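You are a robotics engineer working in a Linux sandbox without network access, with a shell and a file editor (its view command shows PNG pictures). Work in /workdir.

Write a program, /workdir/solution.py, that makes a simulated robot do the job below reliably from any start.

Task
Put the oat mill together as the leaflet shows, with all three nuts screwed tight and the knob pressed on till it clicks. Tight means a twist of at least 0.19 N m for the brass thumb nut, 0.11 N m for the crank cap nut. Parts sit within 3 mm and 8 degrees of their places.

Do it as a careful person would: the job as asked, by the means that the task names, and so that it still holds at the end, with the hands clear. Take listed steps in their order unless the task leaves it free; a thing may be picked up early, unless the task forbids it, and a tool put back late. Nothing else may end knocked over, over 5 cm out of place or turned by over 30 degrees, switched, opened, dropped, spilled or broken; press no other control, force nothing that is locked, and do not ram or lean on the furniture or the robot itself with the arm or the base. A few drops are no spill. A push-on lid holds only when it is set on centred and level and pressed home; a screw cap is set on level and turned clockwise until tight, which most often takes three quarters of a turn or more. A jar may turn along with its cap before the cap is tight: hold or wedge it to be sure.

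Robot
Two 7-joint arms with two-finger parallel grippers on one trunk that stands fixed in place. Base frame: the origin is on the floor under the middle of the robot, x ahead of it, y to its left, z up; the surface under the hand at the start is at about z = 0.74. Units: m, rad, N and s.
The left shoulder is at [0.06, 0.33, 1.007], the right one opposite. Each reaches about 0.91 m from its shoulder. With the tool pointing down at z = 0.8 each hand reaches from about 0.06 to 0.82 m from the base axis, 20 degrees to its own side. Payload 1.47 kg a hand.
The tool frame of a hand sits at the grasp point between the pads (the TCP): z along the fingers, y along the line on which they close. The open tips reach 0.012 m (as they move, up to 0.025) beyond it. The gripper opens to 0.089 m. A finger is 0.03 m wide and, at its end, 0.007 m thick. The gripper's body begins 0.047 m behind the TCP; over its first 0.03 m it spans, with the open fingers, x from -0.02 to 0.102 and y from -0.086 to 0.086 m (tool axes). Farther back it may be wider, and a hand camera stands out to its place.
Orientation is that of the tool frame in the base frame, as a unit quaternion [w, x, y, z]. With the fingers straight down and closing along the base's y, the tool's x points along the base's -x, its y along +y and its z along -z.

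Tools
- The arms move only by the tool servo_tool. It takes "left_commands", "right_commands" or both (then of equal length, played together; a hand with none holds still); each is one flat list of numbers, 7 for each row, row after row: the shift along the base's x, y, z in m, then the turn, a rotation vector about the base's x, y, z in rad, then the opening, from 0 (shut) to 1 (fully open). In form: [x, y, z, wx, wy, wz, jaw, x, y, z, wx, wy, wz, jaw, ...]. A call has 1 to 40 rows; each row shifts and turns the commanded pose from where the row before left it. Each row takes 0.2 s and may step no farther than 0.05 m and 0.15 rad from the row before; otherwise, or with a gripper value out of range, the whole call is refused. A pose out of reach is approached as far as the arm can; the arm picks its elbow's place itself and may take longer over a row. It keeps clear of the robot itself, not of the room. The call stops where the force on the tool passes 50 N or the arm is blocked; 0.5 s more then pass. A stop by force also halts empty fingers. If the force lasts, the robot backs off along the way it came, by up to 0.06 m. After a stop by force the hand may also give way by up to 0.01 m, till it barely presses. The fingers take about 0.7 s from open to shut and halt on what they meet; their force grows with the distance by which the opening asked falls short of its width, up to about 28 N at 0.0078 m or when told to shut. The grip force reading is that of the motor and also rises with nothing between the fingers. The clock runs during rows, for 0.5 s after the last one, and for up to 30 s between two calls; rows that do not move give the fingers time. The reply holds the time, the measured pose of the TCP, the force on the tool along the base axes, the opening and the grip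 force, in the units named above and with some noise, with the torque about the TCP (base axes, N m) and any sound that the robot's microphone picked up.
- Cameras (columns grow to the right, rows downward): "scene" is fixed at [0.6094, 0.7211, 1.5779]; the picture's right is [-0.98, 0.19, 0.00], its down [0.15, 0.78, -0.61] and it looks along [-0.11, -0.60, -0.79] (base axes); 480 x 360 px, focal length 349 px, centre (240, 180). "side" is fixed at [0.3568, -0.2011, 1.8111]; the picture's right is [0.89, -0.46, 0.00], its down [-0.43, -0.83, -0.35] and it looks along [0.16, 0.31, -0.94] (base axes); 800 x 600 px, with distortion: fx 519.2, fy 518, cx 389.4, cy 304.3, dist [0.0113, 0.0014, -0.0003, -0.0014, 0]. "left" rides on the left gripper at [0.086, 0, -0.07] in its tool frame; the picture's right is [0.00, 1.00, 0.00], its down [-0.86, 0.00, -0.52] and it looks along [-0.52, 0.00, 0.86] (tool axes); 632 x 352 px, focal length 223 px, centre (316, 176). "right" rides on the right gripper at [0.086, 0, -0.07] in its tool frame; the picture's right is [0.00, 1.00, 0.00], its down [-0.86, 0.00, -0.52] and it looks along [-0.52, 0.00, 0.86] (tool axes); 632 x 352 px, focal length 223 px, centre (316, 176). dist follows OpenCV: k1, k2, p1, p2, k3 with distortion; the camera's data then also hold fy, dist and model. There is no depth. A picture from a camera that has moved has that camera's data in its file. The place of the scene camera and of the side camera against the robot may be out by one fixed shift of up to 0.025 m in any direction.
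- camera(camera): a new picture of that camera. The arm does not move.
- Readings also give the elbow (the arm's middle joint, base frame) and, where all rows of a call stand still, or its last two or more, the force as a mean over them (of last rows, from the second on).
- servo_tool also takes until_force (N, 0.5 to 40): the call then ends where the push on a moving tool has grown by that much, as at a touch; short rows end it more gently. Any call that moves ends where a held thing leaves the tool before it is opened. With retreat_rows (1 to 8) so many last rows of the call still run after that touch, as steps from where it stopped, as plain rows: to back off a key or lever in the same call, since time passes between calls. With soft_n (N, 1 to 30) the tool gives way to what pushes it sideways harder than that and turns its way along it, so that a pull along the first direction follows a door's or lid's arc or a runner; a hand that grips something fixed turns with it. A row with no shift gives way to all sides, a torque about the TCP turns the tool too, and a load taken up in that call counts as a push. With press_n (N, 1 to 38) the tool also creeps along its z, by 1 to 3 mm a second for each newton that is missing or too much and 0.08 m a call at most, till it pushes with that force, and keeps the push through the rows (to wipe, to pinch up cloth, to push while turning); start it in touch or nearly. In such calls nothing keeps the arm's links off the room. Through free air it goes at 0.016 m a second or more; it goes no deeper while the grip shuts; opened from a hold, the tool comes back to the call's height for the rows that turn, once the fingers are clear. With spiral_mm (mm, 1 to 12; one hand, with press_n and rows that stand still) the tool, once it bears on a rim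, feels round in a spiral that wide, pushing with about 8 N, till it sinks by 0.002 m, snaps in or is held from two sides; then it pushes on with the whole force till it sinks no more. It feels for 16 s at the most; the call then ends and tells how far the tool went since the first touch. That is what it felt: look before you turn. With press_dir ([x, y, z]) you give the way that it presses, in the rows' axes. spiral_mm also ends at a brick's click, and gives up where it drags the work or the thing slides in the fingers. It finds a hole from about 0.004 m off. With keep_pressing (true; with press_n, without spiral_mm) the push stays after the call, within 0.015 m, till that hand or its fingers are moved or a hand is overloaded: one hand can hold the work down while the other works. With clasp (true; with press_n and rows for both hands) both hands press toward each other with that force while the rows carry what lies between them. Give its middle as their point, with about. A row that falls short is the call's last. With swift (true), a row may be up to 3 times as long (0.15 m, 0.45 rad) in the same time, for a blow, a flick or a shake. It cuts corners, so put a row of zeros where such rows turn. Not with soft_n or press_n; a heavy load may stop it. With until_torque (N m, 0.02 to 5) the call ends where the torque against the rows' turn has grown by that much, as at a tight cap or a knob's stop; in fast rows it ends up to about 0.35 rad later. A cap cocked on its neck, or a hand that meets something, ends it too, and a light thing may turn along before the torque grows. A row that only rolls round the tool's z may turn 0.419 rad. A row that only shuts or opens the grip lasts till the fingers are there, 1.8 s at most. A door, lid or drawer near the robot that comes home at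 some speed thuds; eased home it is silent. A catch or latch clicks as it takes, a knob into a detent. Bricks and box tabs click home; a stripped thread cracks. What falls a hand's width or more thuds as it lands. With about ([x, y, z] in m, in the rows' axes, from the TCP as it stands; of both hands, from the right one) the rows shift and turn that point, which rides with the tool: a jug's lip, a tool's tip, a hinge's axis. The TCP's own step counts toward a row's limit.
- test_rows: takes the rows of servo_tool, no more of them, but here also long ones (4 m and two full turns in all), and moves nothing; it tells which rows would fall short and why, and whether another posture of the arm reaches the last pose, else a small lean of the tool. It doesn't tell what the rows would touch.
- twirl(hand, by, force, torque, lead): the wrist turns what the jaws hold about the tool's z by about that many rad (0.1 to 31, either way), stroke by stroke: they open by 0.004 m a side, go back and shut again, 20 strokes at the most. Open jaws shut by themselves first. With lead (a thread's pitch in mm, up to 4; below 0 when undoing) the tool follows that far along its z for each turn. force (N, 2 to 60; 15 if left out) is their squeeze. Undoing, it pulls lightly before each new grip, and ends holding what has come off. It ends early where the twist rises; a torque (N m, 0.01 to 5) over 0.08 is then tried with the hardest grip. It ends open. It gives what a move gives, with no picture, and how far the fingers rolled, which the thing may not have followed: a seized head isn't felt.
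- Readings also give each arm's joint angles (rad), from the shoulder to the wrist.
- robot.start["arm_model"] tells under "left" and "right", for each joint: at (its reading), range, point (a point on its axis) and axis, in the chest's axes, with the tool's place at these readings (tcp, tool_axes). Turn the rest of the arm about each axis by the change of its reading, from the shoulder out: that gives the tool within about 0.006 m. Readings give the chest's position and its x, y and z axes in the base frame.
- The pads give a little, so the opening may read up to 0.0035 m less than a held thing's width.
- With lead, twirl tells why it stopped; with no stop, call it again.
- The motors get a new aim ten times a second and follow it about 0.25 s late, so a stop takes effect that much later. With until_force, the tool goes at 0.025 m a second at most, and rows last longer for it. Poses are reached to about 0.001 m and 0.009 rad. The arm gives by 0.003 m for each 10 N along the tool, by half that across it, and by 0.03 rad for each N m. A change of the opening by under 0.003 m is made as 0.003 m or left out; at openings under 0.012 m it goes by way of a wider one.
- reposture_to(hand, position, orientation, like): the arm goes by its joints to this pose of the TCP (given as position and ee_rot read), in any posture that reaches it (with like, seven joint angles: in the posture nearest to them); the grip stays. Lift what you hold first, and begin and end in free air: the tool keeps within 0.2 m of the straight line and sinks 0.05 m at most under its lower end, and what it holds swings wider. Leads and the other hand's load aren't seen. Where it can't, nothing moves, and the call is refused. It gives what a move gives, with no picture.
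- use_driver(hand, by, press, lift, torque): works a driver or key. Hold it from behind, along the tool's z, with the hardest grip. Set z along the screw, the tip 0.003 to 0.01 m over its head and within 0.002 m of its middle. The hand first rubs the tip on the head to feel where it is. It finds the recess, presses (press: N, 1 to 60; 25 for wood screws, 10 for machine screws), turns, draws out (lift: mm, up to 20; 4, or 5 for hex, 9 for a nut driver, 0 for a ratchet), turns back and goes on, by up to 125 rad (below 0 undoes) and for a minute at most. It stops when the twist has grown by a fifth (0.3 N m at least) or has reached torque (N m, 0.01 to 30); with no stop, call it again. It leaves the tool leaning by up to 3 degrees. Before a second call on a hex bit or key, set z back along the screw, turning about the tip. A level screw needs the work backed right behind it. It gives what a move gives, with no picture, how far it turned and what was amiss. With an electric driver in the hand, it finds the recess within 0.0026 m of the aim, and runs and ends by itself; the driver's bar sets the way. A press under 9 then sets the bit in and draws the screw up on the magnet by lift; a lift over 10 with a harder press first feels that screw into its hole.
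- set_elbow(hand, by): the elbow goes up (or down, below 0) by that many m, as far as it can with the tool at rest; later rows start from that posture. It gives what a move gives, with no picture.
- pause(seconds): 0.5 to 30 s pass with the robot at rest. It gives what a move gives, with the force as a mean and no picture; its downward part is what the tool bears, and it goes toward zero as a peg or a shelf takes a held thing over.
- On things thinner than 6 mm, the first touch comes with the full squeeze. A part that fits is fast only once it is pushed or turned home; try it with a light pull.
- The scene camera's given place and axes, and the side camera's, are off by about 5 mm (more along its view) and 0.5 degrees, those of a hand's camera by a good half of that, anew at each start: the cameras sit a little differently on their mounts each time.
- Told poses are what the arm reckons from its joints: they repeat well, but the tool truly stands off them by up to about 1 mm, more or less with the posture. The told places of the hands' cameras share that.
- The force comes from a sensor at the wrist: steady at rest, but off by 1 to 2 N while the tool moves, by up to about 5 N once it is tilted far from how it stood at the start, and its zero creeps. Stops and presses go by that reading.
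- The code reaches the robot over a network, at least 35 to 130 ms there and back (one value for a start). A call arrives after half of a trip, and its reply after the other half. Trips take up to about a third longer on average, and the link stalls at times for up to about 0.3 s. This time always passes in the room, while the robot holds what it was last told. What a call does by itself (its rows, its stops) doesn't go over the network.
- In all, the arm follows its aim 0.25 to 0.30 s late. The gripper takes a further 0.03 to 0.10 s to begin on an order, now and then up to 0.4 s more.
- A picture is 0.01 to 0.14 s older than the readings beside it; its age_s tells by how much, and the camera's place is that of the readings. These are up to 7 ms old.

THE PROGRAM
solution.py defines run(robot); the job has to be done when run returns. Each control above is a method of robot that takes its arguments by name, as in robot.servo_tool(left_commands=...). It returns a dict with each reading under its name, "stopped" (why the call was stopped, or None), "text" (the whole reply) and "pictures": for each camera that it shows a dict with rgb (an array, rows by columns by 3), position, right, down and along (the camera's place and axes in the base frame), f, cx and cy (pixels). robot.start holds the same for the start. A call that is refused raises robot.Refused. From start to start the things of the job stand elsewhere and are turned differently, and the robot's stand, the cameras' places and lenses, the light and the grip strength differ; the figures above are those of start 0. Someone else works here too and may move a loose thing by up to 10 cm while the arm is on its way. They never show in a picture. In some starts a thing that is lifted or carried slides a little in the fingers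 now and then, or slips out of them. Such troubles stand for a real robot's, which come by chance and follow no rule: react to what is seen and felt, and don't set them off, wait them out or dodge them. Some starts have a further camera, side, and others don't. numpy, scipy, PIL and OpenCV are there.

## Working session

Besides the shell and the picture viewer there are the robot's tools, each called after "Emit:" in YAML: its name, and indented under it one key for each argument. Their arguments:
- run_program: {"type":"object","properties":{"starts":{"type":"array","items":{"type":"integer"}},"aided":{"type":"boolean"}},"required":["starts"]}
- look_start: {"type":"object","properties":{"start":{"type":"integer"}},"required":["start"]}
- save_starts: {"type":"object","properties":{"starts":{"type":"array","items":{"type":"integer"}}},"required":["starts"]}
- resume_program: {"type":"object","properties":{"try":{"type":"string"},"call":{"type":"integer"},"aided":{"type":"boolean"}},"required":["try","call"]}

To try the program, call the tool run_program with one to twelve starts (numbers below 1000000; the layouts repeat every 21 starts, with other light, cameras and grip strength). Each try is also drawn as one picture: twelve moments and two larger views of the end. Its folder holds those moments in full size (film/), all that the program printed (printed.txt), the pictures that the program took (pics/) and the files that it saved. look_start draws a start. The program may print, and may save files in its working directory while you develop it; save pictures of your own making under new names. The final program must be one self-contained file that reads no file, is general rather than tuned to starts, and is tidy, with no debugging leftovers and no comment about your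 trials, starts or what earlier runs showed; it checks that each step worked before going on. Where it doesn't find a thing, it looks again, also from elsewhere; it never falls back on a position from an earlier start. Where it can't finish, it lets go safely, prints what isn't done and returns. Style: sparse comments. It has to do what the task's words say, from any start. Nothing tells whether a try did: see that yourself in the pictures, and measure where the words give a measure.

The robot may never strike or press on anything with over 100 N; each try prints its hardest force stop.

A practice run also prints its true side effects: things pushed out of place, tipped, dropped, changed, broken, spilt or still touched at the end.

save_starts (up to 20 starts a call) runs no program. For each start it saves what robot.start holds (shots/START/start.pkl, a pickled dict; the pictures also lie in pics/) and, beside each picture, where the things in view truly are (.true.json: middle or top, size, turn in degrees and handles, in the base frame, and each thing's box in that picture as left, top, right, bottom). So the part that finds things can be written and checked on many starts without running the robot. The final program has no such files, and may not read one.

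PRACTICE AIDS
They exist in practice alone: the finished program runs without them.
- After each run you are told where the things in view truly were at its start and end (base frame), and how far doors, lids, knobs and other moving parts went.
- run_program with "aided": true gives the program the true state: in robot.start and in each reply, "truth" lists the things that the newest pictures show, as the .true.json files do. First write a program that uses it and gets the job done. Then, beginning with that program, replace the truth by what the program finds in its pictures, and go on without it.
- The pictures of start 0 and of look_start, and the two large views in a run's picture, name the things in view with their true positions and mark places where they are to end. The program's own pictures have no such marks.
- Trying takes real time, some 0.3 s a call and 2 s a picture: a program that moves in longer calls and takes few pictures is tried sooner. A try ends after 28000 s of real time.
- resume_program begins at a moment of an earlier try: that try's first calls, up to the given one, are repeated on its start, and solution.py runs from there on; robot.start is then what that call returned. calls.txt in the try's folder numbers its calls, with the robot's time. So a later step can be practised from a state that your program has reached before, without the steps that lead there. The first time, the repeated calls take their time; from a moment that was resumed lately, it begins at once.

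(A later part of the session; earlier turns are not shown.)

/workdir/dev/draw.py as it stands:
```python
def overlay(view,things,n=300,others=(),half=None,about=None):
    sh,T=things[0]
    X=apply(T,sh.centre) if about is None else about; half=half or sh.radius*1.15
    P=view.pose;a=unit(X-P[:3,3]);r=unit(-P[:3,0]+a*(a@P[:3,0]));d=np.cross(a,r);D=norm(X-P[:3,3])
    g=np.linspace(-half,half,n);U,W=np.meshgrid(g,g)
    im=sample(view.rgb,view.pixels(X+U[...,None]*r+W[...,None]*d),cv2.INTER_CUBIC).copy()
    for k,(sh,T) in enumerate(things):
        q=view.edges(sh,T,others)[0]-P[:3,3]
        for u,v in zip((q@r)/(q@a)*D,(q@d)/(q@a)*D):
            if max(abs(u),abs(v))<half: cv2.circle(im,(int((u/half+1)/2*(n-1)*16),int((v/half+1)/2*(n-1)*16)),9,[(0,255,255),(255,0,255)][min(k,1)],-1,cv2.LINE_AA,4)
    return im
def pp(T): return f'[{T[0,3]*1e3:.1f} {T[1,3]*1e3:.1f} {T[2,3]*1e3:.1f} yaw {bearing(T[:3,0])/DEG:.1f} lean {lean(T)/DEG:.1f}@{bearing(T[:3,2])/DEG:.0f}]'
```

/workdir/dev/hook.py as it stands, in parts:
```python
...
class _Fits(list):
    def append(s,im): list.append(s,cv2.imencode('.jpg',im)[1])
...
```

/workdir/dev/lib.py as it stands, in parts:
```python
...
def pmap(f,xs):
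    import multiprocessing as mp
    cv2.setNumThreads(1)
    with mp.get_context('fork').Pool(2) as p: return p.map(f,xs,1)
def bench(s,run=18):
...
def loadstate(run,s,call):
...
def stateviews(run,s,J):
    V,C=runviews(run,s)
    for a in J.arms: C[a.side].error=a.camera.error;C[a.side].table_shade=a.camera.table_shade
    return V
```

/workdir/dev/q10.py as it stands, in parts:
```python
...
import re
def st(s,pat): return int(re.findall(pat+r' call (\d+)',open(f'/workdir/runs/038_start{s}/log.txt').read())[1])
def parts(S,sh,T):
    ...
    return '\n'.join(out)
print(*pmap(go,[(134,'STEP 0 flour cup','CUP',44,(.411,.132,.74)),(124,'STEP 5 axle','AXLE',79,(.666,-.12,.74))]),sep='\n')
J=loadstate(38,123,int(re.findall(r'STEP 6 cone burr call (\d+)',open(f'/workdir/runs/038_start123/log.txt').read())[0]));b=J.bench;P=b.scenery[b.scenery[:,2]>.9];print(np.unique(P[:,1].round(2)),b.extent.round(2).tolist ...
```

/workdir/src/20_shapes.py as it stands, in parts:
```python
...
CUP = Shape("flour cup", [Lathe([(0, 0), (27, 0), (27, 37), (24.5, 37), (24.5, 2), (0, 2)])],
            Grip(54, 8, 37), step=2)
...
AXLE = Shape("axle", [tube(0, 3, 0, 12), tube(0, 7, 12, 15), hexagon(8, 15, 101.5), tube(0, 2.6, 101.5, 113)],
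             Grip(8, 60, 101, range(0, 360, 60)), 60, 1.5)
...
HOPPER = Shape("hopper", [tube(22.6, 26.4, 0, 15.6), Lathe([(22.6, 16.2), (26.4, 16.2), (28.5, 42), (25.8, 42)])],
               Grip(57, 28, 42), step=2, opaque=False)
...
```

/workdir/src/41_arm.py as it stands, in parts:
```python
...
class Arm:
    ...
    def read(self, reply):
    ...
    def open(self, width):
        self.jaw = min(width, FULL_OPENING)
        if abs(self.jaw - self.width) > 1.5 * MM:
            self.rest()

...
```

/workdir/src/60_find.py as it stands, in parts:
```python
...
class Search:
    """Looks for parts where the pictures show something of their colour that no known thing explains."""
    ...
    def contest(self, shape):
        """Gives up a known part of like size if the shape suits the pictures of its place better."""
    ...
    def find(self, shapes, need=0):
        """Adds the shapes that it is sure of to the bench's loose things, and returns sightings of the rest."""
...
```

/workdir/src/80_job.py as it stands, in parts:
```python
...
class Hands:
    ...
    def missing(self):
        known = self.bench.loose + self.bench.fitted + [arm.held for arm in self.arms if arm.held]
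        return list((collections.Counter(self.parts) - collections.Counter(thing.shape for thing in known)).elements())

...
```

```bash
cd /workdir; cat src/60_find.py; cat dev/lib.py
```

```text
# Finding parts

CELL = 3 * MM

Look = collections.namedtuple("Look", "tints edges filled")
LOOKS = {DECK: Look((0.18, 0.01, -0.17), 0.49, 0.75),
         BRIDGE: Look((0.19, -0.01, -0.18), 0.58, 0.7),
         NUT: Look((0.27, -0.35, -0.75), 0.52, 1),
         KNOB: Look((0.36, -0.63, -0.18), 0.6, 0.95),
         RING: Look((0.11, -0.82, 0.04), 0.58, 0.95),
         CAP: Look((0.14, -0.88, 0.03), 0.75, 1),
         POST: Look((0.16, -1.01, -0.03), 0.68, 0.9),
         CUP: Look((0.12, -0.12, -0.04), 0.46, 0.55),
         SIEVE: Look((0.07, -0.31, 0.07), 0.44, 0.85),
         AXLE: Look((0.1, -0.05, 0.01), 0.35, 0.65),
         CRANK: Look((0.08, -0.16, 0.06), 0.36, 0.8),
         CONE: Look((0.07, 0.08, 0.06), 0.4, 0.55),
         HOPPER: Look((0.05, 0.04, 0.04), 0.29, 0.3)}
ROUNDS = ((2, 0.9), (4, 0.9), (9, 0.85), (16, 0.7))
LAST_RESORTS = ((16, 0.6), (16, 0.5))
NUDGES = np.array(list(itertools.product((-2, 2), (-2, 2), (-3, 3)))) * MM

Sighting = collections.namedtuple("Sighting", "rating thing")


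def by_rating(entry):
    return entry[0]


def clearness(shape, T, views, others=()):
    return agreement(shape, T, views, others) / LOOKS[shape].edges


def likeness(shape, tints):
    usual = np.array(LOOKS[shape].tints)
    return 1 / (1 + norm((tints - usual) / ([0.1, 0.3, 0.1] + 0.25 * abs(usual))) ** 4)


def scan(shape, turns, spots, views, ground=None):
    """For each turn of the shape, its best match with the pictures when its middle is at one of the spots."""
    middle = spots.mean(0)
    for R in turns:
        T = frame(middle, R) @ frame(-shape.centre)
        shifts = spots - middle
        if ground:
            low = apply(T, shape.hull)
            low = low[low[:, 2] < low[:, 2].min() + 0.01]
            shifts[:, 2] = (ground(low + shifts[:, None]) - low[:, 2]).max(1)
            lift = shifts[:, 2].mean() * EZ
            T, shifts = shifted(T, lift), shifts - lift
        total, count = np.zeros(len(spots)), 10
        for view in views:
            points, _, normals, _ = view.edges(shape, T)
            if len(points):
                every = slice(None, None, 1 + len(points) // 70)
                grain = sample(view.soft_grain, view.pixels(points[every] + shifts[:, None]))
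                weights = balanced(normals[every], np.ones(grain.shape[1]))
                total += grain.reshape(len(spots), -1) @ (weights[:, None] * doubled(normals[every])).ravel()
                count += weights.sum()
        yield total.max() / count, shifted(T, shifts[total.argmax()])


def oddness(bench, view):
    """How far each pixel's colour is from that of the bare board or table behind it, and where that can be told."""
    height, width = view.free.shape
    rays = np.float32(view.rays(np.mgrid[:width, :height].T.reshape(-1, 2))).reshape(height, width, 3)
    behind = view.eye + rays * ((bench.board.pose[2, 3] - view.eye[2]) / np.minimum(rays[..., 2:], -1e-3))
    known = bench.on_table(behind, -0.01) & (view.free > 0) & (rays[..., 2] < -0.4)
    level = known.copy()
    for card in bench.leaflet:
        at = view.pixels(card.skin)
        at = at[(abs(at) < 900).all(1)]
        if len(at):
            level &= cv2.fillConvexPoly(np.ones_like(view.free), cv2.convexHull(np.int32(at)), 0) > 0
    tints = bench.tints(view) * np.float32([12, 3.5, 10])
    odd = np.ones((height, width), np.float32)
    known &= level | (tints[..., 1] < -0.7)
    for part in (level & bench.on_board(behind), level & ~bench.on_board(behind)):
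        if part.sum() < 2000:
            known &= ~part
            continue
        bare = np.median(tints[part], axis=0)
        for tolerance in (1.5, 0.6):
            weight = np.float32(part * (np.exp(-(norm(tints - bare) / tolerance) ** 2) + 1e-3))[..., None]
            blend = cv2.blur(cv2.blur(np.dstack([tints * weight, weight]), (71, 71)), (71, 71))
            bare = blend[..., :3] / np.maximum(blend[..., 3:], 1e-9)
        odd[part] = norm(tints - bare)[part]
    return np.dstack([np.minimum(cv2.blur(odd, (3, 3)), 1), known * (0.1 * (1 - view.glare) if view.camera.dazzled else 1)])


@functools.lru_cache(None)
def attitudes(shape):
    """Turns in which the shape may rest: about upright, lying or upside down, and propped up."""
    step = min(0.35, (4 if shape is AXLE else 7) * MM / shape.radius)
    if shape.long:
        rolls, pitches = np.arange(-180, 180, 22.5) * DEG, (0, 14 * DEG) if shape is CRANK else (0,)
        angles = itertools.product(spread(0, shape.period, 0.7 * step), pitches, rolls)
    else:
        tilts = np.array([0, 74, 92, 106]) * DEG if shape is AXLE else np.linspace(0, np.pi, 1 + 2 * round(np.pi / 2 / step))
        angles = [(yaw, tilt, 0) for tilt in tilts for yaw in spread(0, 2 * np.pi, step / (np.sin(tilt) + 1e-6))]
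    turns = Rotation.from_euler("ZYX", list(angles)).as_matrix()
    turns = turns[lean(turns) < (91 if shape in REVERSIBLE else 181) * DEG]
    kinds = np.where(lean(turns) < 32 * DEG, 0, np.where(abs(wrap(lean(turns), np.pi / 2)) < 15 * DEG, 1, 2))
    return [turns[kinds == kind] for kind in np.unique(kinds)]


def best_views(views, point, count):
    """The nearest pictures of the point, from different sides."""
    views = [view for view in views if view.shows(point + 0.012 * np.r_[np.eye(3), -np.eye(3)]).all()]
    ways = np.array([view.eye - point for view in views]).reshape(-1, 3)
    costs, chosen = norm(ways) * [1 + view.camera.dazzled for view in views], []
    for _ in range(min(count, len(views))):
        k = costs.argmin()
        chosen.append(views[k])
        costs *= 1 + np.exp(-(norm(unit(ways) - unit(ways[k])) / 0.3) ** 2)
        costs[k] = np.inf
    return chosen


def aligned(shape, T, views, others=()):
    """The pose slid along a slender part and turned about a keyed one until its ends, lugs or flats match best."""
    def best(options):
        return max(T @ options, key=lambda option: agreement(shape, option, views, others))

    if shape.long or shape is AXLE:
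        T = best(frame(np.arange(-12, 13, 1.5)[:, None] * MM * (EX if shape.long else EZ)))
    if shape.period and not shape.long:
        T = best(spin(np.arange(0, shape.period, 4 * DEG)))
    return T


class Search:
    """Looks for parts where the pictures show something of their colour that no known thing explains."""

    def __init__(self, bench, views, focus=None):
        self.bench, self.views, self.focus = bench, views, focus
        self.odd = [packed(oddness(bench, view)) for view in views]
        self.tints = [packed(bench.tints(view)) for view in views]
        self.spots = lattice((0.15, -0.75), (1, 0.75), CELL)
        self.spots[..., 2] = bench.ground(self.spots)
        self.layers = [self.probe(self.spots + height * MM * EZ) for height in (7, 18)]
        self.tried = {}

    def probe(self, points):
        """How much the points stand out in all pictures that show them, their colour, and how far to trust that."""
        count = plainness = colour = 0
        for view, oddities, tints in zip(self.views, self.odd, self.tints):
            at = view.pixels(points)
            odd, known = np.moveaxis(sample(oddities, at) + 1e-6, -1, 0)
            count += known
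            plainness += known / (odd + 0.05)
            colour += sample(tints, at) * known[..., None]
        return count / plainness, colour / count[..., None], count / (count + 2)

    def unexplained(self, rim):
        mask = np.ones(self.spots.shape[:2], np.uint8)
        for thing in self.bench.things():
            if thing.shape is not PEG:
                cells = np.int32((thing.skin - self.spots[0, 0])[:, 1::-1] / CELL + 0.5)
                cv2.fillConvexPoly(mask, cv2.convexHull(np.ascontiguousarray(cells)), 0)
        return ndimage.distance_transform_edt(mask) * CELL > rim

    def strangers(self):
        """Points that cover the bulky things which are no part of the mill."""
        filled, _, trust = self.layers[1]
        bulky = ndimage.binary_opening((filled * trust > 0.65) & self.unexplained(0.02), iterations=11)
        return thin_out(np.concatenate([self.spots[bulky] + height * EZ for height in (0.015, 0.04)]), 0.01)

    def rate(self, shape, T, views, others):
        """About one where the pictures show the shape at this pose."""
        filled, _, trust = self.probe(apply(T, shape.hull - MM * unit(shape.hull - shape.centre)))
        filled = np.percentile(filled[trust > 0.3], 20) if (trust > 0.3).any() else 0
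        colour = likeness(shape, np.median(self.probe(apply(T, shape.bulk))[1], axis=0))
        return (clearness(shape, T, views, others) * self.bench.soundness(shape, T)
                * min(1, filled / LOOKS[shape].filled) * min(1, 0.45 + colour))

    def match(self, shape, turns, spots):
        middle = spots.mean(0) + 0.015 * EZ
        views = best_views(self.views, middle, 10)
        if len(views) < 2:
            return Sighting(0, None)
        others = self.bench.around(Thing(shape, frame(middle)), 0.08)
        guesses = []
        for _, T in sorted(scan(shape, turns, spots, views[:4], self.bench.ground), key=lambda entry: -entry[0]):
            if len(guesses) < 2 + len(turns) ** 0.35 and all(norm(apply(T - other, shape.hull)).max() > 9 * MM for other in guesses):
                guesses.append(T)
        fits = [refine(shape, T, views, leeway((6, 6, 2), 10), (3, 2, 1.5, 1), others) for T in guesses]
        T = max(fits, key=lambda T: self.rate(shape, T, views, others))
        ways = [T] if shape in REVERSIBLE else [T, reversed_pose(shape, T)]
        fits = [refine(shape, aligned(shape, T, views, others), views, leeway(2, 5), (2, 1.5, 1), others) for T in ways]
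        doubt = 0.3 if self.focus is None else 0.05
        T = max(fits, key=lambda T: support(shape, T, views, others) @ [1, -0.12]
                * self.bench.soundness(shape, T) * (1 - doubt * (lean(T) > 135 * DEG)))
        rating = self.rate(shape, T, views, others)
        for nudge in NUDGES:
            if 0.25 < rating < 0.95:
                other = shifted(turned(T, nudge[2] / shape.radius * EZ, apply(T, shape.centre)), nudge * [1, 1, 0])
                other = refine(shape, other, views, leeway((3, 3, 1), 5), (2, 1.5, 1), others)
                rating, T = max((rating, T), (self.rate(shape, other, views, others), other), key=by_rating)
        return Sighting(rating * (not self.bench.is_taken(Thing(shape, T))), Thing(shape, T))

    def leads(self, shape):
        """Kinds of attitude and spots at which to try the shape, the likeliest first."""
        promise = np.max([filled * trust * likeness(shape, tints) for filled, tints, trust in self.layers], axis=0)
        promise = cv2.GaussianBlur(promise * self.unexplained(3 * MM), (0, 0), 0.6 * shape.box[1, 1] / CELL)
        if shape.long or shape is AXLE:
            offsets = lattice([-shape.radius] * 2, [shape.radius] * 2, CELL)
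            bars = [np.float32((abs(offsets @ way) < CELL) & (norm(offsets) < shape.radius)) for way in heading(circle(20) / 2)]
            promise = np.max([cv2.filter2D(promise, -1, bar / bar.sum()) for bar in bars], axis=0)
        leads = [(0, 0, self.bench.fixtures[0].pose[None, :3, 3])] if shape is AXLE else []
        for rank in range(1, 15):
            peak = self.focus if rank == 1 and self.focus is not None else self.spots.reshape(-1, 3)[promise.argmax()]
            distance = norm((self.spots - peak)[..., :2])
            distance -= distance.min()
            promise[distance < 12 * MM + 0.5 * shape.radius] = 0
            leads += [(rank * (1, 1.5, 4.5)[kind], kind, self.spots[distance < (16 if kind else 12) * MM + 0.3 * shape.radius])
                      for kind in range(len(attitudes(shape)))]
        return [lead[1:] for lead in sorted(leads, key=lambda lead: lead[0])]

    def contest(self, shape):
        """Gives up a known part of like size if the shape suits the pictures of its place better."""
        loose = self.bench.loose
        for rival in [thing for thing in loose if thing.shape is not shape and 0.8 < thing.shape.radius / shape.radius < 1.25]:
            loose.remove(rival)
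            spots = self.spots[norm((self.spots - rival.centre)[..., :2]) < 9 * MM]
            rating, thing = max((self.match(shape, turns, spots) for turns in attitudes(shape)[:2]), key=by_rating)
            views = best_views(self.views, rival.centre, 10)
            if rating > 0.8 and agreement(shape, thing.pose, views) > agreement(rival.shape, rival.pose, views) + 0.05:
                self.tried[shape, rival] = Sighting(rating, thing)
                return
            loose.append(rival)

    def is_sure(self, sighting):
        """Anything but a plain, upright part has to be seen from near by."""
        near = self.focus is not None and norm((sighting.thing.centre - self.focus)[:2]) < 0.06
        return near or (sighting.rating > 0.85 and lean(sighting.thing.pose) < 20 * DEG)

    def accept(self, thing):
        self.bench.loose.append(Thing(thing.shape, self.bench.levelled(thing.shape, thing.pose)))
        for key, (rating, other) in self.tried.items():
            if rating and self.bench.is_taken(other):
                self.tried[key] = Sighting(0, None)

    def find(self, shapes, need=0):
        """Adds the shapes that it is sure of to the bench's loose things, and returns sightings of the rest."""
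        missing = sorted(shapes, key=list(LOOKS).index)
        for tries, least in ROUNDS + LAST_RESORTS[:need]:
            for shape in list(missing):
                for kind, spots in self.leads(shape)[:tries]:
                    key = shape, kind, spots.tobytes()
                    if key not in self.tried and not any(map(self.is_sure, self.sightings(shape, 0.9))):
                        self.tried[key] = self.match(shape, attitudes(shape)[kind], spots)
                for sighting in filter(self.is_sure, self.sightings(shape, least)[:None if need else missing.count(shape)]):
                    self.accept(sighting.thing)
                    missing.remove(shape)
                    break
        return [sighting for shape in set(missing) for sighting in self.sightings(shape, 0.4)]

    def sightings(self, shape, least):
        return sorted((entry for key, entry in self.tried.items() if key[0] is shape and entry.rating > least),
                      key=by_rating, reverse=True)
from common import *
import time
exec(compile(''.join(open(f).read() for f in sorted(glob.glob('/workdir/src/*.py'))),'solution','exec'))
exec(open('/workdir/dev/draw.py').read())
NAMES={'flour cup':CUP,'flour sieve':SIEVE,'spacer post':POST,'burr deck':DECK,'mill axle':AXLE,'cone burr':CONE,'ring burr':RING,'mill hopper':HOPPER,'mill bridge':BRIDGE,'mill crank':CRANK,'brass thumb nut':NUT,'crank cap nut':CAP,'knob':KNOB}
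def mkviews(V):
    C={h:Camera() for h in('left','right')}
    for v in V: C[v['side']].mounts.append(inv(v['tool'])@told_pose(v))
    out=[]
    for v in V:
        w=View(v,C[v['side']],v['width']);w.tag=v['tag'];w.side=v['side'];out.append(w)
    return out,C
def rundir(run,s=None): return glob.glob(f'/workdir/runs/{run:03d}_start{"*" if s is None else s}')[0]
SHAPES={sh.name:sh for sh in [*NAMES.values(),BASE]}
def runviews(run,s=None,cal=None):
    f=open(rundir(run,s)+'/views.pkl','rb');V=[]
    while f.peek(1): V.append(pickle.load(f))
    if isinstance(V[0],list): V=V[0]
    for v in V:
        if v['rgb'].ndim<3: v['rgb']=cv2.imdecode(v['rgb'],1)
    W,C=mkviews(V)
    for v,w in zip(V,W):
        if v.get('held'): w.load=[Thing(SHAPES[v['held'][0]],v['tool']@v['held'][1])]
        if 'error' in v: C[v['side']].error=v['error']
    for i,w in enumerate(W): w.n=i
    for h,x in (cal or {}).items(): x=np.array(x);C[h].error=frame(x[:3]*MM,rot(x[3:]*DEG))
    return W,C
def vplane(v,O,U,W,ur,vr,s=6,step=5):
    Pp=v.pose;return plane(dict(v.picture,position=Pp[:3,3],right=Pp[:3,0],down=Pp[:3,1],along=Pp[:3,2]),O,U,W,ur,vr,s,step)
def survey(s,run=18):
    CAL=pickle.load(open(f'/workdir/dev/cal{run}.pkl','rb'));V,C=runviews(run,s,{h:CAL[s,h] for h in('left','right')})
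    return V[:15]+V[19:36]+V[40:],CAL[s]
def pmap(f,xs):
    import multiprocessing as mp
    cv2.setNumThreads(1)
    with mp.get_context('fork').Pool(2) as p: return p.map(f,xs,1)
def bench(s,run=18):
    f=f'/workdir/dev/cache_b{run}_{s}.pkl';A={sh.name:sh for sh in globals().values() if isinstance(sh,Shape)}
    class Pk(pickle.Pickler):
        def persistent_id(s,o): return o.name if isinstance(o,Shape) else None
    class Un(pickle.Unpickler):
        def persistent_load(s,n): return A[n]
    if not os.path.exists(f):
        V,cloud=survey(s,run)
        with open(f,'wb') as o: Pk(o).dump(Bench(V,cloud,spot_base(start(s)['pictures'].values())))
    return Un(open(f,'rb')).load()
def loadstate(run,s,call):
    A={sh.name:sh for sh in [*globals().values(),*THREADS.values()] if isinstance(sh,Shape)};A.update(Thing=Thing,Bench=Bench,Camera=Camera)
    class Un(pickle.Unpickler):
        def persistent_load(s,n): return A[n]
    class Rob: pass
    b,done,arms,model=Un(open(f'{rundir(run,s)}/state{call}.pkl','rb')).load()
    r=Rob();r.start=start(s%21);J=Job(r);J.bench,J.done=b,done;b.__dict__.setdefault("tried_grasps",[]);b.__dict__.setdefault("strangers",np.zeros((0,3)))
    for a,x in zip(J.arms,arms):
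        a.camera,a.aim,a.jaw,a.held,a.lost=x;a.pose=a.aim;a.width=a.jaw
        if a.held: a.grip=a.held.shape.grip;a.width=a.grip.width
    return J
def stateviews(run,s,J):
    V,C=runviews(run,s)
    for a in J.arms: C[a.side].error=a.camera.error;C[a.side].table_shade=a.camera.table_shade
    return V
```

```bash
cd /workdir; cat src/80_job.py
```

```text
# Handling parts

# Lookouts of the left hand: ahead of the mill and to its left (m); yaw, pitch and roll (degrees).
LOOKOUTS = [(-0.15, 0.4, 0, 0, 0), (-0.15, 0.26, 150, 0, 0), (-0.15, 0.13, -80, 0, -20), (-0.15, 0, -150, 0, 0),
            (-0.08, 0.03, -150, -22, 0), (-0.05, 0, -90, 20, 0), (0, 0.02, -30, 0, 0), (-0.03, 0.04, 80, 0, 20),
            (-0.08, 0.1, 150, -22, 0), (0, 0.16, 90, 20, 0), (0, 0.3, 150, 0, 0), (0, 0.4, 80, 0, 0), (0, 0.36, -80, 0, 0)]
SWERVES = [EZ, *(EZ + 0.5 * heading(circle(45) + np.pi))]


def lookouts(arm, mill, height):
    for ahead, aside, yaw, pitch, roll in LOOKOUTS:
        p = np.array([mill[0] + ahead, mill[1] + arm.sign * aside, height])
        T = upright_tool(p, bearing(p - arm.shoulder) + arm.sign * yaw * DEG)
        yield arm.drawn_in(T @ frame(R=rot(np.array([arm.sign * roll, pitch, 0]) * DEG)))


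def is_short(A, B):
    return is_near(A, B, 0.12) and norm(rotvec(A @ inv(B))) < 0.1


def fit_load(arm, shape, T, view, shift, pitch):
    stiffness = leeway(shift, (0.1, pitch, 0.1 if arm.grip.flat else 2), upright_axes(T))
    return refine(shape, T, [view], stiffness, (2, 1.5, 1, 1), pivot=apply(inv(T), 0.017 * EZ))


def slide(shape, A, B):
    return norm(apply(A - B, shape.hull)).mean()


def seek_load(arm, model, before, view, least, reaches, rolls=(0,)):
    """Where the picture shows the held part in the fingers, if it clearly is not where it was before."""
    shape, down = arm.held.shape, arm.pose[2, :3] * [-1, 0, -1]
    centre = apply(before, shape.centre)

    def merit(T):
        ways = apply(T - before, shape.hull)
        ways -= 0.8 * max(ways.mean(0) @ down, 0) * down
        return agreement(model, T, [view]) - 6 * norm(ways).mean() - 0.15 * (not purchase(arm.grip, inv(T @ arm.grip.frame)))

    guesses = list(scan(model, [before], centre + np.outer(np.arange(0, 0.035, 0.7 * MM), down), [view]))
    for reach in reaches:
        shifts = lattice(*reach * np.array([(-0.02, -0.016), (0.02, 0.028)]), 0.8 * MM).reshape(-1, 3)[:, [0, 2, 1]]
        pitches = reach * np.arange(-8, 9) * min(1.2 * MM / shape.radius, 3 * DEG)
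        turns = [frame(R=rot(pitch * EY)) @ before @ spin(roll * DEG) for pitch in pitches for roll in rolls]
        guesses += sorted(scan(model, turns, centre + shifts, [view]), key=by_rating)[-3:]
    after = max((fit_load(arm, model, T, view, (2, 0.05, 2), 3) for _, T in guesses), key=merit)
    return after if merit(after) > max(merit(before) + 0.1, least) else before


class Hands:
    """Moves both arms about the bench, looks for things, takes them and sets them down."""

    def __init__(self, robot, parts):
        self.robot, self.parts = robot, parts
        self.arms = [Arm(robot, side) for side in ("left", "right")]
        self.bench = None
        self.sightings = []
        self.searches = 0
        self.doubted = set()

    def route(self, arm, goal):
        """Clear ways up from the arm's start and from its goal, so high that it can swing across between their tops."""
        boxes = arm.boxes()
        points = np.concatenate([self.bench.obstacles()] + [other.skin() for other in self.arms if other is not arm])
        tree = cKDTree(points)

        def gaps(Ts, enough):
            return np.minimum(self.bench.gaps(Ts, boxes, points, enough), arm.forearm_gaps(Ts, tree) + 0.01)

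        def clear(path, margin):
            return gaps(path, max(margin, 0) + MM).min() >= margin

        ends = np.array([arm.aim, goal])
        if is_short(*ends) and clear(line(*ends, 0.01), 7 * MM):
            return ends[:, None]
        for margin, slack in ((25 * MM, 2 * MM), (10 * MM, 3 * MM), (10 * MM, 10 * MM)):
            up, down = ways = [arm.aim], [goal]
            for height in np.arange(ends[:, 2, 3].min(), self.bench.table + 0.42, 0.025):
                for way, least in zip(ways, gaps(ends, 5 * MM) - slack):
                    rise = height - way[-1][2, 3]
                    steps = (arm.drawn_in(shifted(way[-1], rise * swerve)) for swerve in SWERVES if rise > MM)
                    way += itertools.islice((T for T in steps if clear(line(way[-1], T, 0.01), least)), 1)
                if arm.reaches(down[-1][None])[0] and clear(arm.sweep(up[-1], down[-1]), margin):
                    return ways
        raise Refusal("there is no clear way for the hand")

    def with_room(self, arm, T):
        """T, raised and drawn in as far as it takes for the hand to stand free; None if that does not help."""
        Ts = np.array([arm.drawn_in(shifted(T, rise * EZ)) for rise in np.arange(0, 0.25, 0.015)])
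        points = self.bench.obstacles()
        free = arm.reaches(Ts) & (self.bench.gaps(Ts, arm.boxes(), points, 0.012) > 0.01) & (arm.forearm_gaps(Ts, cKDTree(points)) > 0)
        return Ts[np.argmax(free)] if free.any() else None

    def travel(self, arm, goal):
        for other in self.arms:
            if other is not arm and goal is not arm.parking and not other.steadying:
                self.park(other)

        def check(stopped):
            if stopped:
                raise Trouble("the arm was stopped on its way")

        for _ in range(3):
            up, down = self.route(arm, goal)
            if len(up) == 1:
                break
            check(arm.follow(polyline(up, 0.03)[1:]))
        if not is_short(arm.aim, down[-1]):
            check(arm.reposture(down[-1]))
        if not is_near(arm.aim, goal, 0.3 * MM):
            check(arm.follow([*polyline([arm.aim, *down[::-1]], 0.03)[1:], goal]))

    def park(self, arm):
        if not is_near(arm.pose, arm.parking, 0.02):
            self.travel(arm, arm.parking)

    def views_from(self, arm, poses):
        views = []
        for T in poses:
            T = self.with_room(arm, T)
            if T is not None:
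                with contextlib.suppress(Refusal):
                    self.travel(arm, T)
                    views.append(arm.look())
        return views

    def side_views(self, arm, T):
        return self.views_from(arm, [T @ frame(side * EY) for side in (-0.05, 0.05)])

    def views_round(self, point):
        """Pictures of the point from all sides; an overexposed camera gets help from the other hand's."""
        views = []
        for arm in sorted(self.arms, key=lambda arm: norm(arm.shoulder - point)):
            arm.open(FULL_OPENING)
            yaws = bearing(point - arm.shoulder) + np.array([-150, -90, -30, 30, 90, 150]) * DEG
            views += self.views_from(arm, upright_tool(point + 0.04 * heading(yaws) + 0.12 * EZ, yaws))
            if views and not arm.camera.dazzled:
                break
        return views

    def missing(self):
        known = self.bench.loose + self.bench.fitted + [arm.held for arm in self.arms if arm.held]
        return list((collections.Counter(self.parts) - collections.Counter(thing.shape for thing in known)).elements())

    def survey(self):
        for arm in self.arms:
            with contextlib.suppress(Refusal):
                arm.call("set_elbow", hand=arm.side, by=0.1)
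            arm.reposture(arm.parking)
        mill = spot_base([*self.robot.start["pictures"].values(), self.robot.camera(camera="scene")["pictures"]["scene"]])
        views, cloud = [], []
        for arm in self.arms:
            own = []
            for T in lookouts(arm, MIDDLE_OF_REACH if mill is None else mill, TABLE_HEIGHT + 0.28):
                with contextlib.suppress(Trouble):
                    arm.reposture(T)
                    arm.rest(1)
                    own.append(arm.look())
            arm.reposture(arm.parking)
            cloud.append(calibrate(own))
            views += own
        mill = spot_base([view.picture for view in views])
        if mill is None:
            raise Trouble("the mill's base is not in sight")
        self.bench = Bench(views, np.concatenate(cloud), mill)
        search = Search(self.bench, views)
        self.sightings = search.find(self.parts)
        self.follow_up()
        self.bench.strangers = search.strangers()

    def is_gone(self, thing, views):
        """Whether the pictures show the thing's place well enough to tell that it is no longer there."""
        shape, others = thing.shape, self.bench.around(thing, 0.15)
        views = [view for view in views if norm(view.eye - thing.centre) < 0.45
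                 and len(view.edges(shape, thing.pose, others)[0]) > 0.5 * len(shape.edges(apply(inv(thing.pose), view.eye))[0])]
        if not views:
            return False
        T = refine(shape, thing.pose, views, leeway((1, 1, 0.3), 0.5), (2, 1.5, 1), others)
        return clearness(shape, T, views, others) < 0.5 or not is_near(T, thing.pose, 6 * MM)

    def take_stock(self, views, focus=None):
        gone = [thing for thing in self.bench.loose if self.is_gone(thing, views)]
        self.bench.loose = [thing for thing in self.bench.loose if thing not in gone]
        self.sightings += [Sighting(0.5, thing) for thing in gone]
        if self.missing() and views:
            search = Search(self.bench, views, focus)
            if focus is None:
                for shape in set(self.missing()):
                    search.contest(shape)
            self.sightings += search.find(self.missing(), self.searches)

    def follow_up(self, point=None):
        """Looks closely at the point, and then wherever a missing part may have been sighted."""
        visited, tries = [], collections.Counter()
        while True:
            if point is not None:
                visited.append(np.r_[point[:2], self.bench.table])
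                self.take_stock(self.views_round(visited[-1]), visited[-1])
            self.sightings = [Sighting(rating, thing) for rating, thing in self.sightings
                              if thing.shape in self.missing() and tries[thing.shape] < 3 + self.parts.count(thing.shape)
                              and all(norm((thing.centre - spot)[:2]) > 0.04 for spot in visited)]
            if not self.sightings:
                return
            thing = max(self.sightings, key=by_rating).thing
            tries[thing.shape] += 1
            point = thing.centre

    def look_again(self, thing):
        self.bench.loose.remove(thing)
        self.follow_up(thing.centre)

    def look_everywhere(self):
        views = []
        self.searches += 1
        for arm in self.arms:
            arm.open(FULL_OPENING)
            middle = self.bench.base.centre + np.random.uniform(-0.04, 0.04, 3)
            views += self.views_from(arm, lookouts(arm, middle, self.bench.table + 0.26))
        self.take_stock(views)
        self.follow_up()

    def pick(self, thing, plan):
        arm, shape, bench = plan.arm, thing.shape, self.bench
        level = lean(thing.pose) < 0.5 * DEG and shape is not CRANK
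        stiffness = leeway((5, 5, 0.1), (0.1, 0.1, 3)) if level else leeway((4, 4, 0.7), 3)
        bench.tried_grasps.append(thing.pose @ plan.grasp)
        before = self.with_room(arm, thing.pose @ plan.grasp @ frame(-0.06 * EZ))
        if before is None:
            raise Trouble(f"there is no room over the {shape.name}")
        arm.open(FULL_OPENING if not level else plan.grip.width + plan.spread)
        views = [] if level else self.side_views(arm, before)
        arm.open(plan.grip.width + plan.spread)
        self.travel(arm, before)
        views.append(arm.look())
        for other in bench.loose:
            matters = other is thing or (norm(other.centre - thing.centre) < 0.15 and other.shape not in self.doubted)
            if matters and self.is_gone(other, views):
                self.doubted.add(other.shape)
                self.look_again(other)
                raise Trouble(f"the {other.shape.name} has been moved")
        self.doubted.clear()
        others = bench.around(thing)
        thing.pose = refine(shape, thing.pose, views, stiffness, others=others)
        grasp = thing.pose @ plan.grasp
        arm.move(grasp @ frame(-0.04 * EZ), rest=0)
        blocked = arm.move(grasp, step=4 * MM, until_force=6)
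        if not blocked:
            views.append(arm.look())
            if shape is CONE:
                thing.pose = aligned(shape, thing.pose, views, others)
            thing.pose = refine(shape, thing.pose, views, stiffness, (2, 1.5, 1, 1), others)
            arm.open(0)
        if blocked or abs(arm.width + MM - plan.grip.width) > 3.5 * MM:
            arm.open(plan.grip.width + plan.spread)
            arm.move(grasp @ frame(-0.04 * EZ), step=8 * MM)
            self.look_again(thing)
            raise Trouble(f"the fingers missed the {shape.name}")
        bench.loose.remove(thing)
        arm.held, arm.grip = Thing(shape, squared(plan.grip, inv(arm.pose) @ thing.pose)), plan.grip
        width, view = arm.width, arm.look().from_tool()
        arm.held.pose = fit_load(arm, shape, arm.held.pose, view, (0.3, 0.5, 0.2), 0.2 if level else 1)
        arm.tracing = Tracing(shape, arm.held.pose, view)
        arm.move(shifted(grasp, LIFT * EZ), step=6 * MM)
        slid = self.check_load(arm, arm.look())
        if (slid > MM and purchase(plan.grip, inv(arm.held.pose @ plan.grip.frame)) < 3) or arm.width < width - 2 * MM:
            arm.move(grasp, step=2 * MM, until_force=3)
            self.let_go(arm)
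            arm.lost = thing
            raise Trouble(f"the {shape.name} slid in the fingers")

    def check_load(self, arm, view):
        """Corrects where the part sits in the fingers and returns how far it has slid."""
        shape, tracing, view = arm.held.shape, arm.tracing, view.from_tool()
        before = fit_load(arm, tracing, arm.held.pose, view, (0.3, 0.05, 0.1), 0.2)
        after = seek_load(arm, tracing, before, view, 0.55 * tracing.at_best, [0.3, 1])
        if agreement(tracing, after, [view]) < 0.3 * tracing.at_best:
            after = seek_load(arm, shape, before, view, 0.7 * LOOKS[shape].edges, [0.2], range(-20, 40, 10) if shape is CONE else [0])
            if after is not before:
                arm.tracing = Tracing(shape, after, view)
        arm.held.pose = after
        return slide(shape, before, after)

    def best_turn(self, arm, site, rise=0.0):
        """The turn about its own axis with which the held part is best left at the site."""
        options = spin(circle(arm.held.shape.period / DEG or 5))
        boxes = swept_boxes(arm.grip.width, arm.grip.width + RELEASE)
        return options[site.choose([arm], shifted(site.pose, rise * EZ) @ options @ inv(arm.held.pose), boxes, 0)[1]]

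    def let_go(self, arm):
        thing, arm.held = arm.load, None
        arm.open(arm.grip.width + RELEASE)
        closing = arm.aim[:3, 1]
        arm.move(shifted(arm.aim, LIFT * unit(EZ - closing[2] * closing)), step=8 * MM)
        return thing

    def set_down(self, arm, sites):
        for site in sites:
            with contextlib.suppress(Trouble):
                pose = site.pose @ self.best_turn(arm, site, 3 * MM)
                break
        else:
            raise Trouble(f"there is no place for the {arm.held.shape.name}")
        self.travel(arm, shifted(pose, 0.02 * EZ) @ inv(arm.held.pose))
        self.check_load(arm, arm.look())
        arm.move(shifted(pose, -4 * MM * EZ) @ inv(arm.held.pose), step=1.5 * MM, until_force=3)
        thing = self.let_go(arm)
        if lean(thing.pose) < 5 * DEG:
            self.bench.loose.append(Thing(thing.shape, self.bench.levelled(thing.shape, thing.pose)))
        else:
            self.follow_up(thing.centre)

    def put_aside(self, arm):
        bench, shape = self.bench, arm.held.shape
        holder = [Site(bench, bench.fixtures[0].pose, LIFT)] * (shape is AXLE)
        choices = [rests(shape, *way) for way in ((0, 0), (90, 0), (90, 10))[shape is AXLE:1 if shape.long else 3]]
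        R = arm.load.pose[:3, :3]
        choices += [spin(circle(60)) @ frame(R=rot(share * swing(R[:, 2], EZ)) @ R) for share in (0.7, 0)]
        self.set_down(arm, itertools.chain(holder, (site for ways in choices for spot in bench.free_spots(shape, 5)
                                                    for site in resting_sites(bench, arm.held, spot, ways))))
```

```bash
cd /workdir/dev; cat > q11.py <<'E'
from lib import *
import re,time
def st(s,pat): return int(re.findall(pat+r' call (\d+)',open(f'/workdir/runs/038_start{s}/log.txt').read())[1])
def go(a):
    s,pat,lo,hi,p=a;J=loadstate(38,s,st(s,pat));V=stateviews(38,s,J)[lo:hi];t0=time.time()
    S=Search(J.bench,V,None if p is None else np.array(p));out=[f'{s} missing {[x.name for x in J.missing()]} views {len(V)}']
    if p is None:
        for sh in set(J.missing()): S.contest(sh)
    out.append(f'after contest missing {[x.name for x in J.missing()]} {time.time()-t0:.0f}s')
    r=S.find(J.missing(),2)
    out.append(f'after find missing {[x.name for x in J.missing()]} {time.time()-t0:.0f}s')
    out+= [f'{t.shape.name} {pp(t.pose)}' for t in J.bench.loose if t.shape in (CUP,HOPPER,AXLE)]
    return '\n'.join(out)
print(*pmap(go,[(134,'STEP 0 flour cup',56,82,None),(124,'STEP 5 axle',79,85,(.666,-.12,.74))]),sep='\n')
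E
timeout 400 python q11.py
```

```text
134 missing ['flour cup'] views 26
after contest missing ['flour cup', 'hopper'] 11s
after find missing [] 12s
axle [682.5 -124.9 749.9 yaw -145.8 lean 0.1@-10]
flour cup [416.1 131.9 748.8 yaw -104.3 lean 14.2@179]
hopper [489.3 286.7 749.3 yaw -180.0 lean 0.0@-81]
124 missing ['axle'] views 6
after contest missing ['axle'] 1s
after find missing [] 11s
hopper [758.6 381.5 745.8 yaw 30.1 lean 13.5@6]
axle [718.1 -138.8 776.7 yaw 70.5 lean 102.5@161]
```

```bash
cd /workdir; cat src/41_arm.py; grep -n "def is_near" -A4 src/*.py </dev/null; grep -n -i "out of reach" runs/038_start*/log.txt runs/037_start*/log.txt </dev/null | cut -c1-330 | head -20
```

```text
SWIVEL = -0.25
PARKING = (0.3, 0.04, 0.08)
FOREARM_RADIUS = 0.08


def upright_tool(p, yaw):
    """Tool pointing down, with its camera standing out toward the bearing yaw."""
    return frame(p, spin(yaw + np.pi)[..., :3, :3] @ DOWN)


def slant(Ts):
    """Cost of a tool that does not point down."""
    return (np.pi - lean(Ts)) ** 2


class Arm:
    def __init__(self, robot, side):
        self.robot, self.side = robot, side
        self.sign = 1 if side == "left" else -1
        self.kinematics = Kinematics(robot.start["arm_model"][side], np.array(robot.start["chest position"]))
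        self.shoulder = self.kinematics.shoulder
        self.parking = upright_tool(self.shoulder + PARKING, 0)
        self.camera = Camera()
        self.jaw = FULL_OPENING
        self.held = self.grip = self.tracing = self.lost = None
        self.steadying = False
        self.heard = ""
        self.read(robot.start)
        self.aim, self.tare = self.pose, self.force

    def read(self, reply):
        def value(name):
            return reply[f"{self.side}_{name}"]

        self.pose = frame(value("position"), Rotation.from_quat(np.roll(value("ee_rot"), -1)).as_matrix())
        self.width, self.joints = value("width"), np.array(value("joint angles"))
        self.force = np.array(reply.get(f"{self.side}_mean force", value("contact_force")))
        self.rolled = reply.get("fingers rolled", 0)
        self.heard += str(reply.get("heard") or "")

    def call(self, control, **arguments):
        """Works one of the robot's controls and returns why it stopped short, if it did."""
        try:
            reply = getattr(self.robot, control)(**arguments)
        except self.robot.Refused as refusal:
            raise Refusal(f"the robot refused a move ({refusal})") from refusal
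        self.read(reply)
        stopped = reply["stopped"] or ""
        if self.held and ("left the tool" in stopped or self.width < self.grip.width / 3):
            self.lost, self.held, self.aim = self.load, None, self.pose
            raise Trouble(f"the {self.lost.shape.name} slipped out of the fingers")
        return stopped

    @property
    def load(self):
        return Thing(self.held.shape, self.pose @ self.held.pose)

    @property
    def push(self):
        return self.force - self.tare

    @property
    def side_push(self):
        """The sideways push, less what the arm makes of it itself as it gives under a load."""
        push = self.push * [1, 1, 0]
        return unit(push) * max(0, norm(push) - 0.5 * abs(self.push[2]))

    def boxes(self):
        boxes = hand_boxes(self.width)
        return np.r_[boxes, [[self.held.skin.min(0), self.held.skin.max(0)]]] if self.held else boxes

    def skin(self):
        grids = [np.stack(np.meshgrid(*np.linspace(low, high, 6).T), -1).reshape(-1, 3) for low, high in self.boxes()]
        return apply(self.pose, np.concatenate(grids))

    def posture(self, T):
        return self.kinematics.solve(T[None], SWIVEL)[0][0]

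    def strain(self, Ts):
        """How awkward each tool pose is for the arm; infinite where it is out of reach."""
        q, spare = self.kinematics.solve(Ts, SWIVEL)
        low, high = self.kinematics.limits.T
        room = np.min(np.c_[q - low, high - q, q[:, 5], 2.25 - abs(q[:, 4])], axis=1)
        cost = (1 - spare / 0.02).clip(0) + (1 - room / 0.6).clip(0) + slant(Ts)
        to_other = apply_all(Ts, np.array([0 * EZ, -0.25 * EZ])) - (self.shoulder * [1, -1, 1] + PARKING)
        return np.where((spare > 2 * MM) & (room > 0.2) & (norm(to_other[..., :2]).min(1) > 0.2), cost, np.inf)

    def reaches(self, Ts):
        return np.isfinite(self.strain(Ts))

    def forearm_gaps(self, Ts, obstacles):
        R, wrist = self.kinematics.links(self.kinematics.solve(Ts, SWIVEL)[0])
        heel = Ts[:, :3, 3] - self.kinematics.hand[2] * Ts[:, :3, 2]
        spine = [heel] + [wrist - back * R[3][:, :, 2] for back in np.arange(0, 0.3, 0.04)]
        return obstacles.query(spine, distance_upper_bound=0.12)[0].min(0) - FOREARM_RADIUS

    def drawn_in(self, T):
        """T, or the nearest pose within reach on the way from it to the shoulder."""
        inward = unit((self.shoulder - T[:3, 3]) * [1, 1, 0])
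        Ts = shifted(T, np.arange(0, 0.3, 0.01)[:, None] * inward)
        return Ts[np.argmax(self.reaches(Ts))]

    def sweep(self, A, B):
        """The tool's poses while the joints go evenly from A to B."""
        a, b = self.joints if is_near(A, self.aim, MM) else self.posture(A), self.posture(B)
        return self.kinematics.tool(np.linspace(a, b, 3 + int(norm((A - B)[:3, 3]) / 0.02 + abs(a - b).max() / 0.12)))

    def follow(self, poses, **options):
        """Moves through the poses and returns why the arm stopped short, if it did."""
        poses = np.concatenate([self.aim[None], poses])
        steps = np.c_[np.diff(poses[:, :3, 3], axis=0), rotvec(poses[1:] @ inv(poses[:-1]))]
        rows = np.c_[steps, np.full(len(steps), self.jaw / FULL_OPENING)]
        for first in range(0, len(rows), 40):
            stopped = self.call("servo_tool", **{f"{self.side}_commands": rows[first:first + 40].ravel().tolist()}, **options)
            if stopped:
                break
        self.aim = self.pose if stopped or "press_n" in options else poses[-1]
        return stopped

    def move(self, T, step=0.025, rest=1, **options):
        return self.follow([*line(self.aim, T, step), *[T] * rest], **options)

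    def settle(self, T, twist=0.02, **options):
        """Goes to a pose close by in a small detour over it, since the arm ignores very short moves."""
        return self.follow([*line(self.aim, shifted(turned(T, twist * EZ, self.load.centre), 1.6 * MM * EZ), 6 * MM), T], **options)

    def rest(self, rows=3, **options):
        return self.follow([self.aim] * rows, **options)

    def open(self, width):
        self.jaw = min(width, FULL_OPENING)
        if abs(self.jaw - self.width) > 1.5 * MM:
            self.rest()

    def reposture(self, T, joints=None, splits=3):
        """Goes to T by the joints, in shorter legs where the way bends more than the robot allows."""
        joints = self.posture(T) if joints is None else joints
        way = self.kinematics.tool(np.linspace(self.joints, joints, 9))
        at = way[:, :3, 3]
        bow, sag = norm(at - np.linspace(at[0], at[-1], 9)).max(), at[[0, -1], 2].min() - at[:, 2].min()
        if bow < 0.17 and sag < 0.04:
            with contextlib.suppress(Refusal):
                stopped = self.call("reposture_to", hand=self.side, position=T[:3, 3].tolist(), like=joints.tolist(),
                                    orientation=np.roll(Rotation.from_matrix(T[:3, :3]).as_quat(), 1).tolist())
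                self.aim = self.pose if stopped else T
                return stopped
        if not splits:
            raise Refusal("the arm finds no way")
        return self.reposture(way[4], (self.joints + joints) / 2, splits - 1) or self.reposture(T, joints, splits - 1)

    def look(self):
        picture = self.robot.camera(camera=self.side)["pictures"][self.side]
        self.camera.mounts.append(inv(self.pose) @ told_pose(picture))
        return View(picture, self.camera, self.width, [self.load] if self.held else ())
src/10_geometry.py:110:def is_near(A, B, distance):
src/10_geometry.py-111-    return norm((A - B)[:3, 3]) + 0.05 * norm(rotvec(A @ inv(B))) < distance
src/10_geometry.py-112-
src/10_geometry.py-113-
src/10_geometry.py-114-def line(A, B, step):
runs/038_start118/log.txt:1:  #1 1s l set_e {'by': 0.1} -> [ 410.9  213.2 1056.5] F [0.  0.2 0. ] w88.7 {'left hand out of reach, approached as far as the arm can': 'row 1'} 
runs/038_start118/log.txt:3:  #3 6s r set_e {'by': 0.1} -> [ 423.7 -186.  1081.8] F [-0.1  0.   0. ] w88.7 {'right hand out of reach, approached as far as the arm can': 'row 1'} 
runs/038_start119/log.txt:1:  #1 1s l set_e {'by': 0.1} -> [ 430.9  315.2 1062.3] F [ 0.3 -0.2 -0.5] w88.8 {'left hand out of reach, approached as far as the arm can': 'row 1'} 
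runs/038_start119/log.txt:3:  #3 7s r set_e {'by': 0.1} -> [ 385.7  -72.2 1097.4] F [ 0.2 -0.1 -0.2] w88.8 {'right hand out of reach, approached as far as the arm can': 'row 1'} 
runs/038_start120/log.txt:1:  #1 1s l set_e {'by': 0.1} -> [ 404.2  349.1 1045.4] F [0.1 0.1 0. ] w88.9 {'left hand out of reach, approached as far as the arm can': 'row 1'} 
runs/038_start120/log.txt:3:  #3 6s r set_e {'by': 0.1} -> [ 390.6  -30.  1080.9] F [0.  0.1 0.1] w88.9 {'right hand out of reach, approached as far as the arm can': 'row 1'} 
runs/038_start121/log.txt:1:  #1 1s l set_e {'by': 0.1} -> [ 349.1  176.9 1098.9] F [-0.1  0.   0. ] w88.7 {'left hand out of reach, approached as far as the arm can': 'row 1'} 
runs/038_start121/log.txt:3:  #3 5s r set_e {'by': 0.1} -> [ 446.  -123.8 1006.4] F [-0.1  0.   0. ] w88.7 {'right hand out of reach, approached as far as the arm can': 'row 1'} 
runs/038_start122/log.txt:1:  #1 1s l set_e {'by': 0.1} -> [ 427.   177.8 1017.1] F [ 0.1 -0.3  0.1] w88.7 {'left hand out of reach, approached as far as the arm can': 'row 1'} 
runs/038_start122/log.txt:3:  #3 6s r set_e {'by': 0.1} -> [ 376.7 -107.6 1095.6] F [-0.2  0.4  0. ] w88.7 {'right hand out of reach, approached as far as the arm can': 'row 1'} 
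runs/038_start123/log.txt:1:  #1 1s l set_e {'by': 0.1} -> [ 418.7  196.1 1062.1] F [0.1 0.1 0. ] w88.8 {'left hand out of reach, approached as far as the arm can': 'row 1'} 
runs/038_start123/log.txt:3:  #3 6s r set_e {'by': 0.1} -> [ 408.1 -216.7 1026.8] F [ 0.3  0.  -0.1] w88.8 {'right hand out of reach, approached as far as the arm can': 'row 1'} 
runs/038_start123/log.txt:152:  #164 243s l servo 16 [-274.6   54.7  175. ]  -> [253.4 292.1 922.5] F [ 0.2 -0.1 -0.4] w53.7 {'left hand out of reach, approached as far as the arm can': "row 12 (row 12: the arm would meet the robot's body; short by 0.018 m and 0.0 rad)"} 
runs/038_start124/log.txt:1:  #1 1s l set_e {'by': 0.1} -> [ 401.6  230.6 1040. ] F [ 0.  -0.3 -0.1] w88.8 {'left hand out of reach, approached as far as the arm can': 'row 1'} 
runs/038_start124/log.txt:3:  #3 6s r set_e {'by': 0.1} -> [ 376.4 -108.6 1099.4] F [0.  0.1 0.3] w88.8 {'right hand out of reach, approached as far as the arm can': 'row 1'} 
runs/038_start125/log.txt:1:  #1 1s l set_e {'by': 0.1} -> [ 417.8  199.8 1066.2] F [ 0.   0.1 -0.1] w88.8 {'left hand out of reach, approached as far as the arm can': 'row 1'} 
runs/038_start125/log.txt:3:  #3 6s r set_e {'by': 0.1} -> [ 426.5 -180.2 1036.8] F [ 0.   0.2 -0.1] w88.8 {'right hand out of reach, approached as far as the arm can': 'row 1'} 
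runs/038_start127/log.txt:1:  #1 1s l set_e {'by': 0.1} -> [ 436.9  151.6 1033.7] F [-0.1  0.1 -0.1] w88.8 {'left hand out of reach, approached as far as the arm can': 'row 1'} 
runs/038_start127/log.txt:3:  #3 6s r set_e {'by': 0.1} -> [ 483.2 -223.1  995.8] F [ 0.  -0.2 -0.2] w88.8 {'right hand out of reach, approached as far as the arm can': 'row 1'} 
runs/038_start131/log.txt:1:  #1 2s l set_e {'by': 0.1} -> [ 402.9  336.4 1084.5] F [ 0.3  0.6 -0.3] w88.8 {'left hand out of reach, approached as far as the arm can': 'row 1'} 
```

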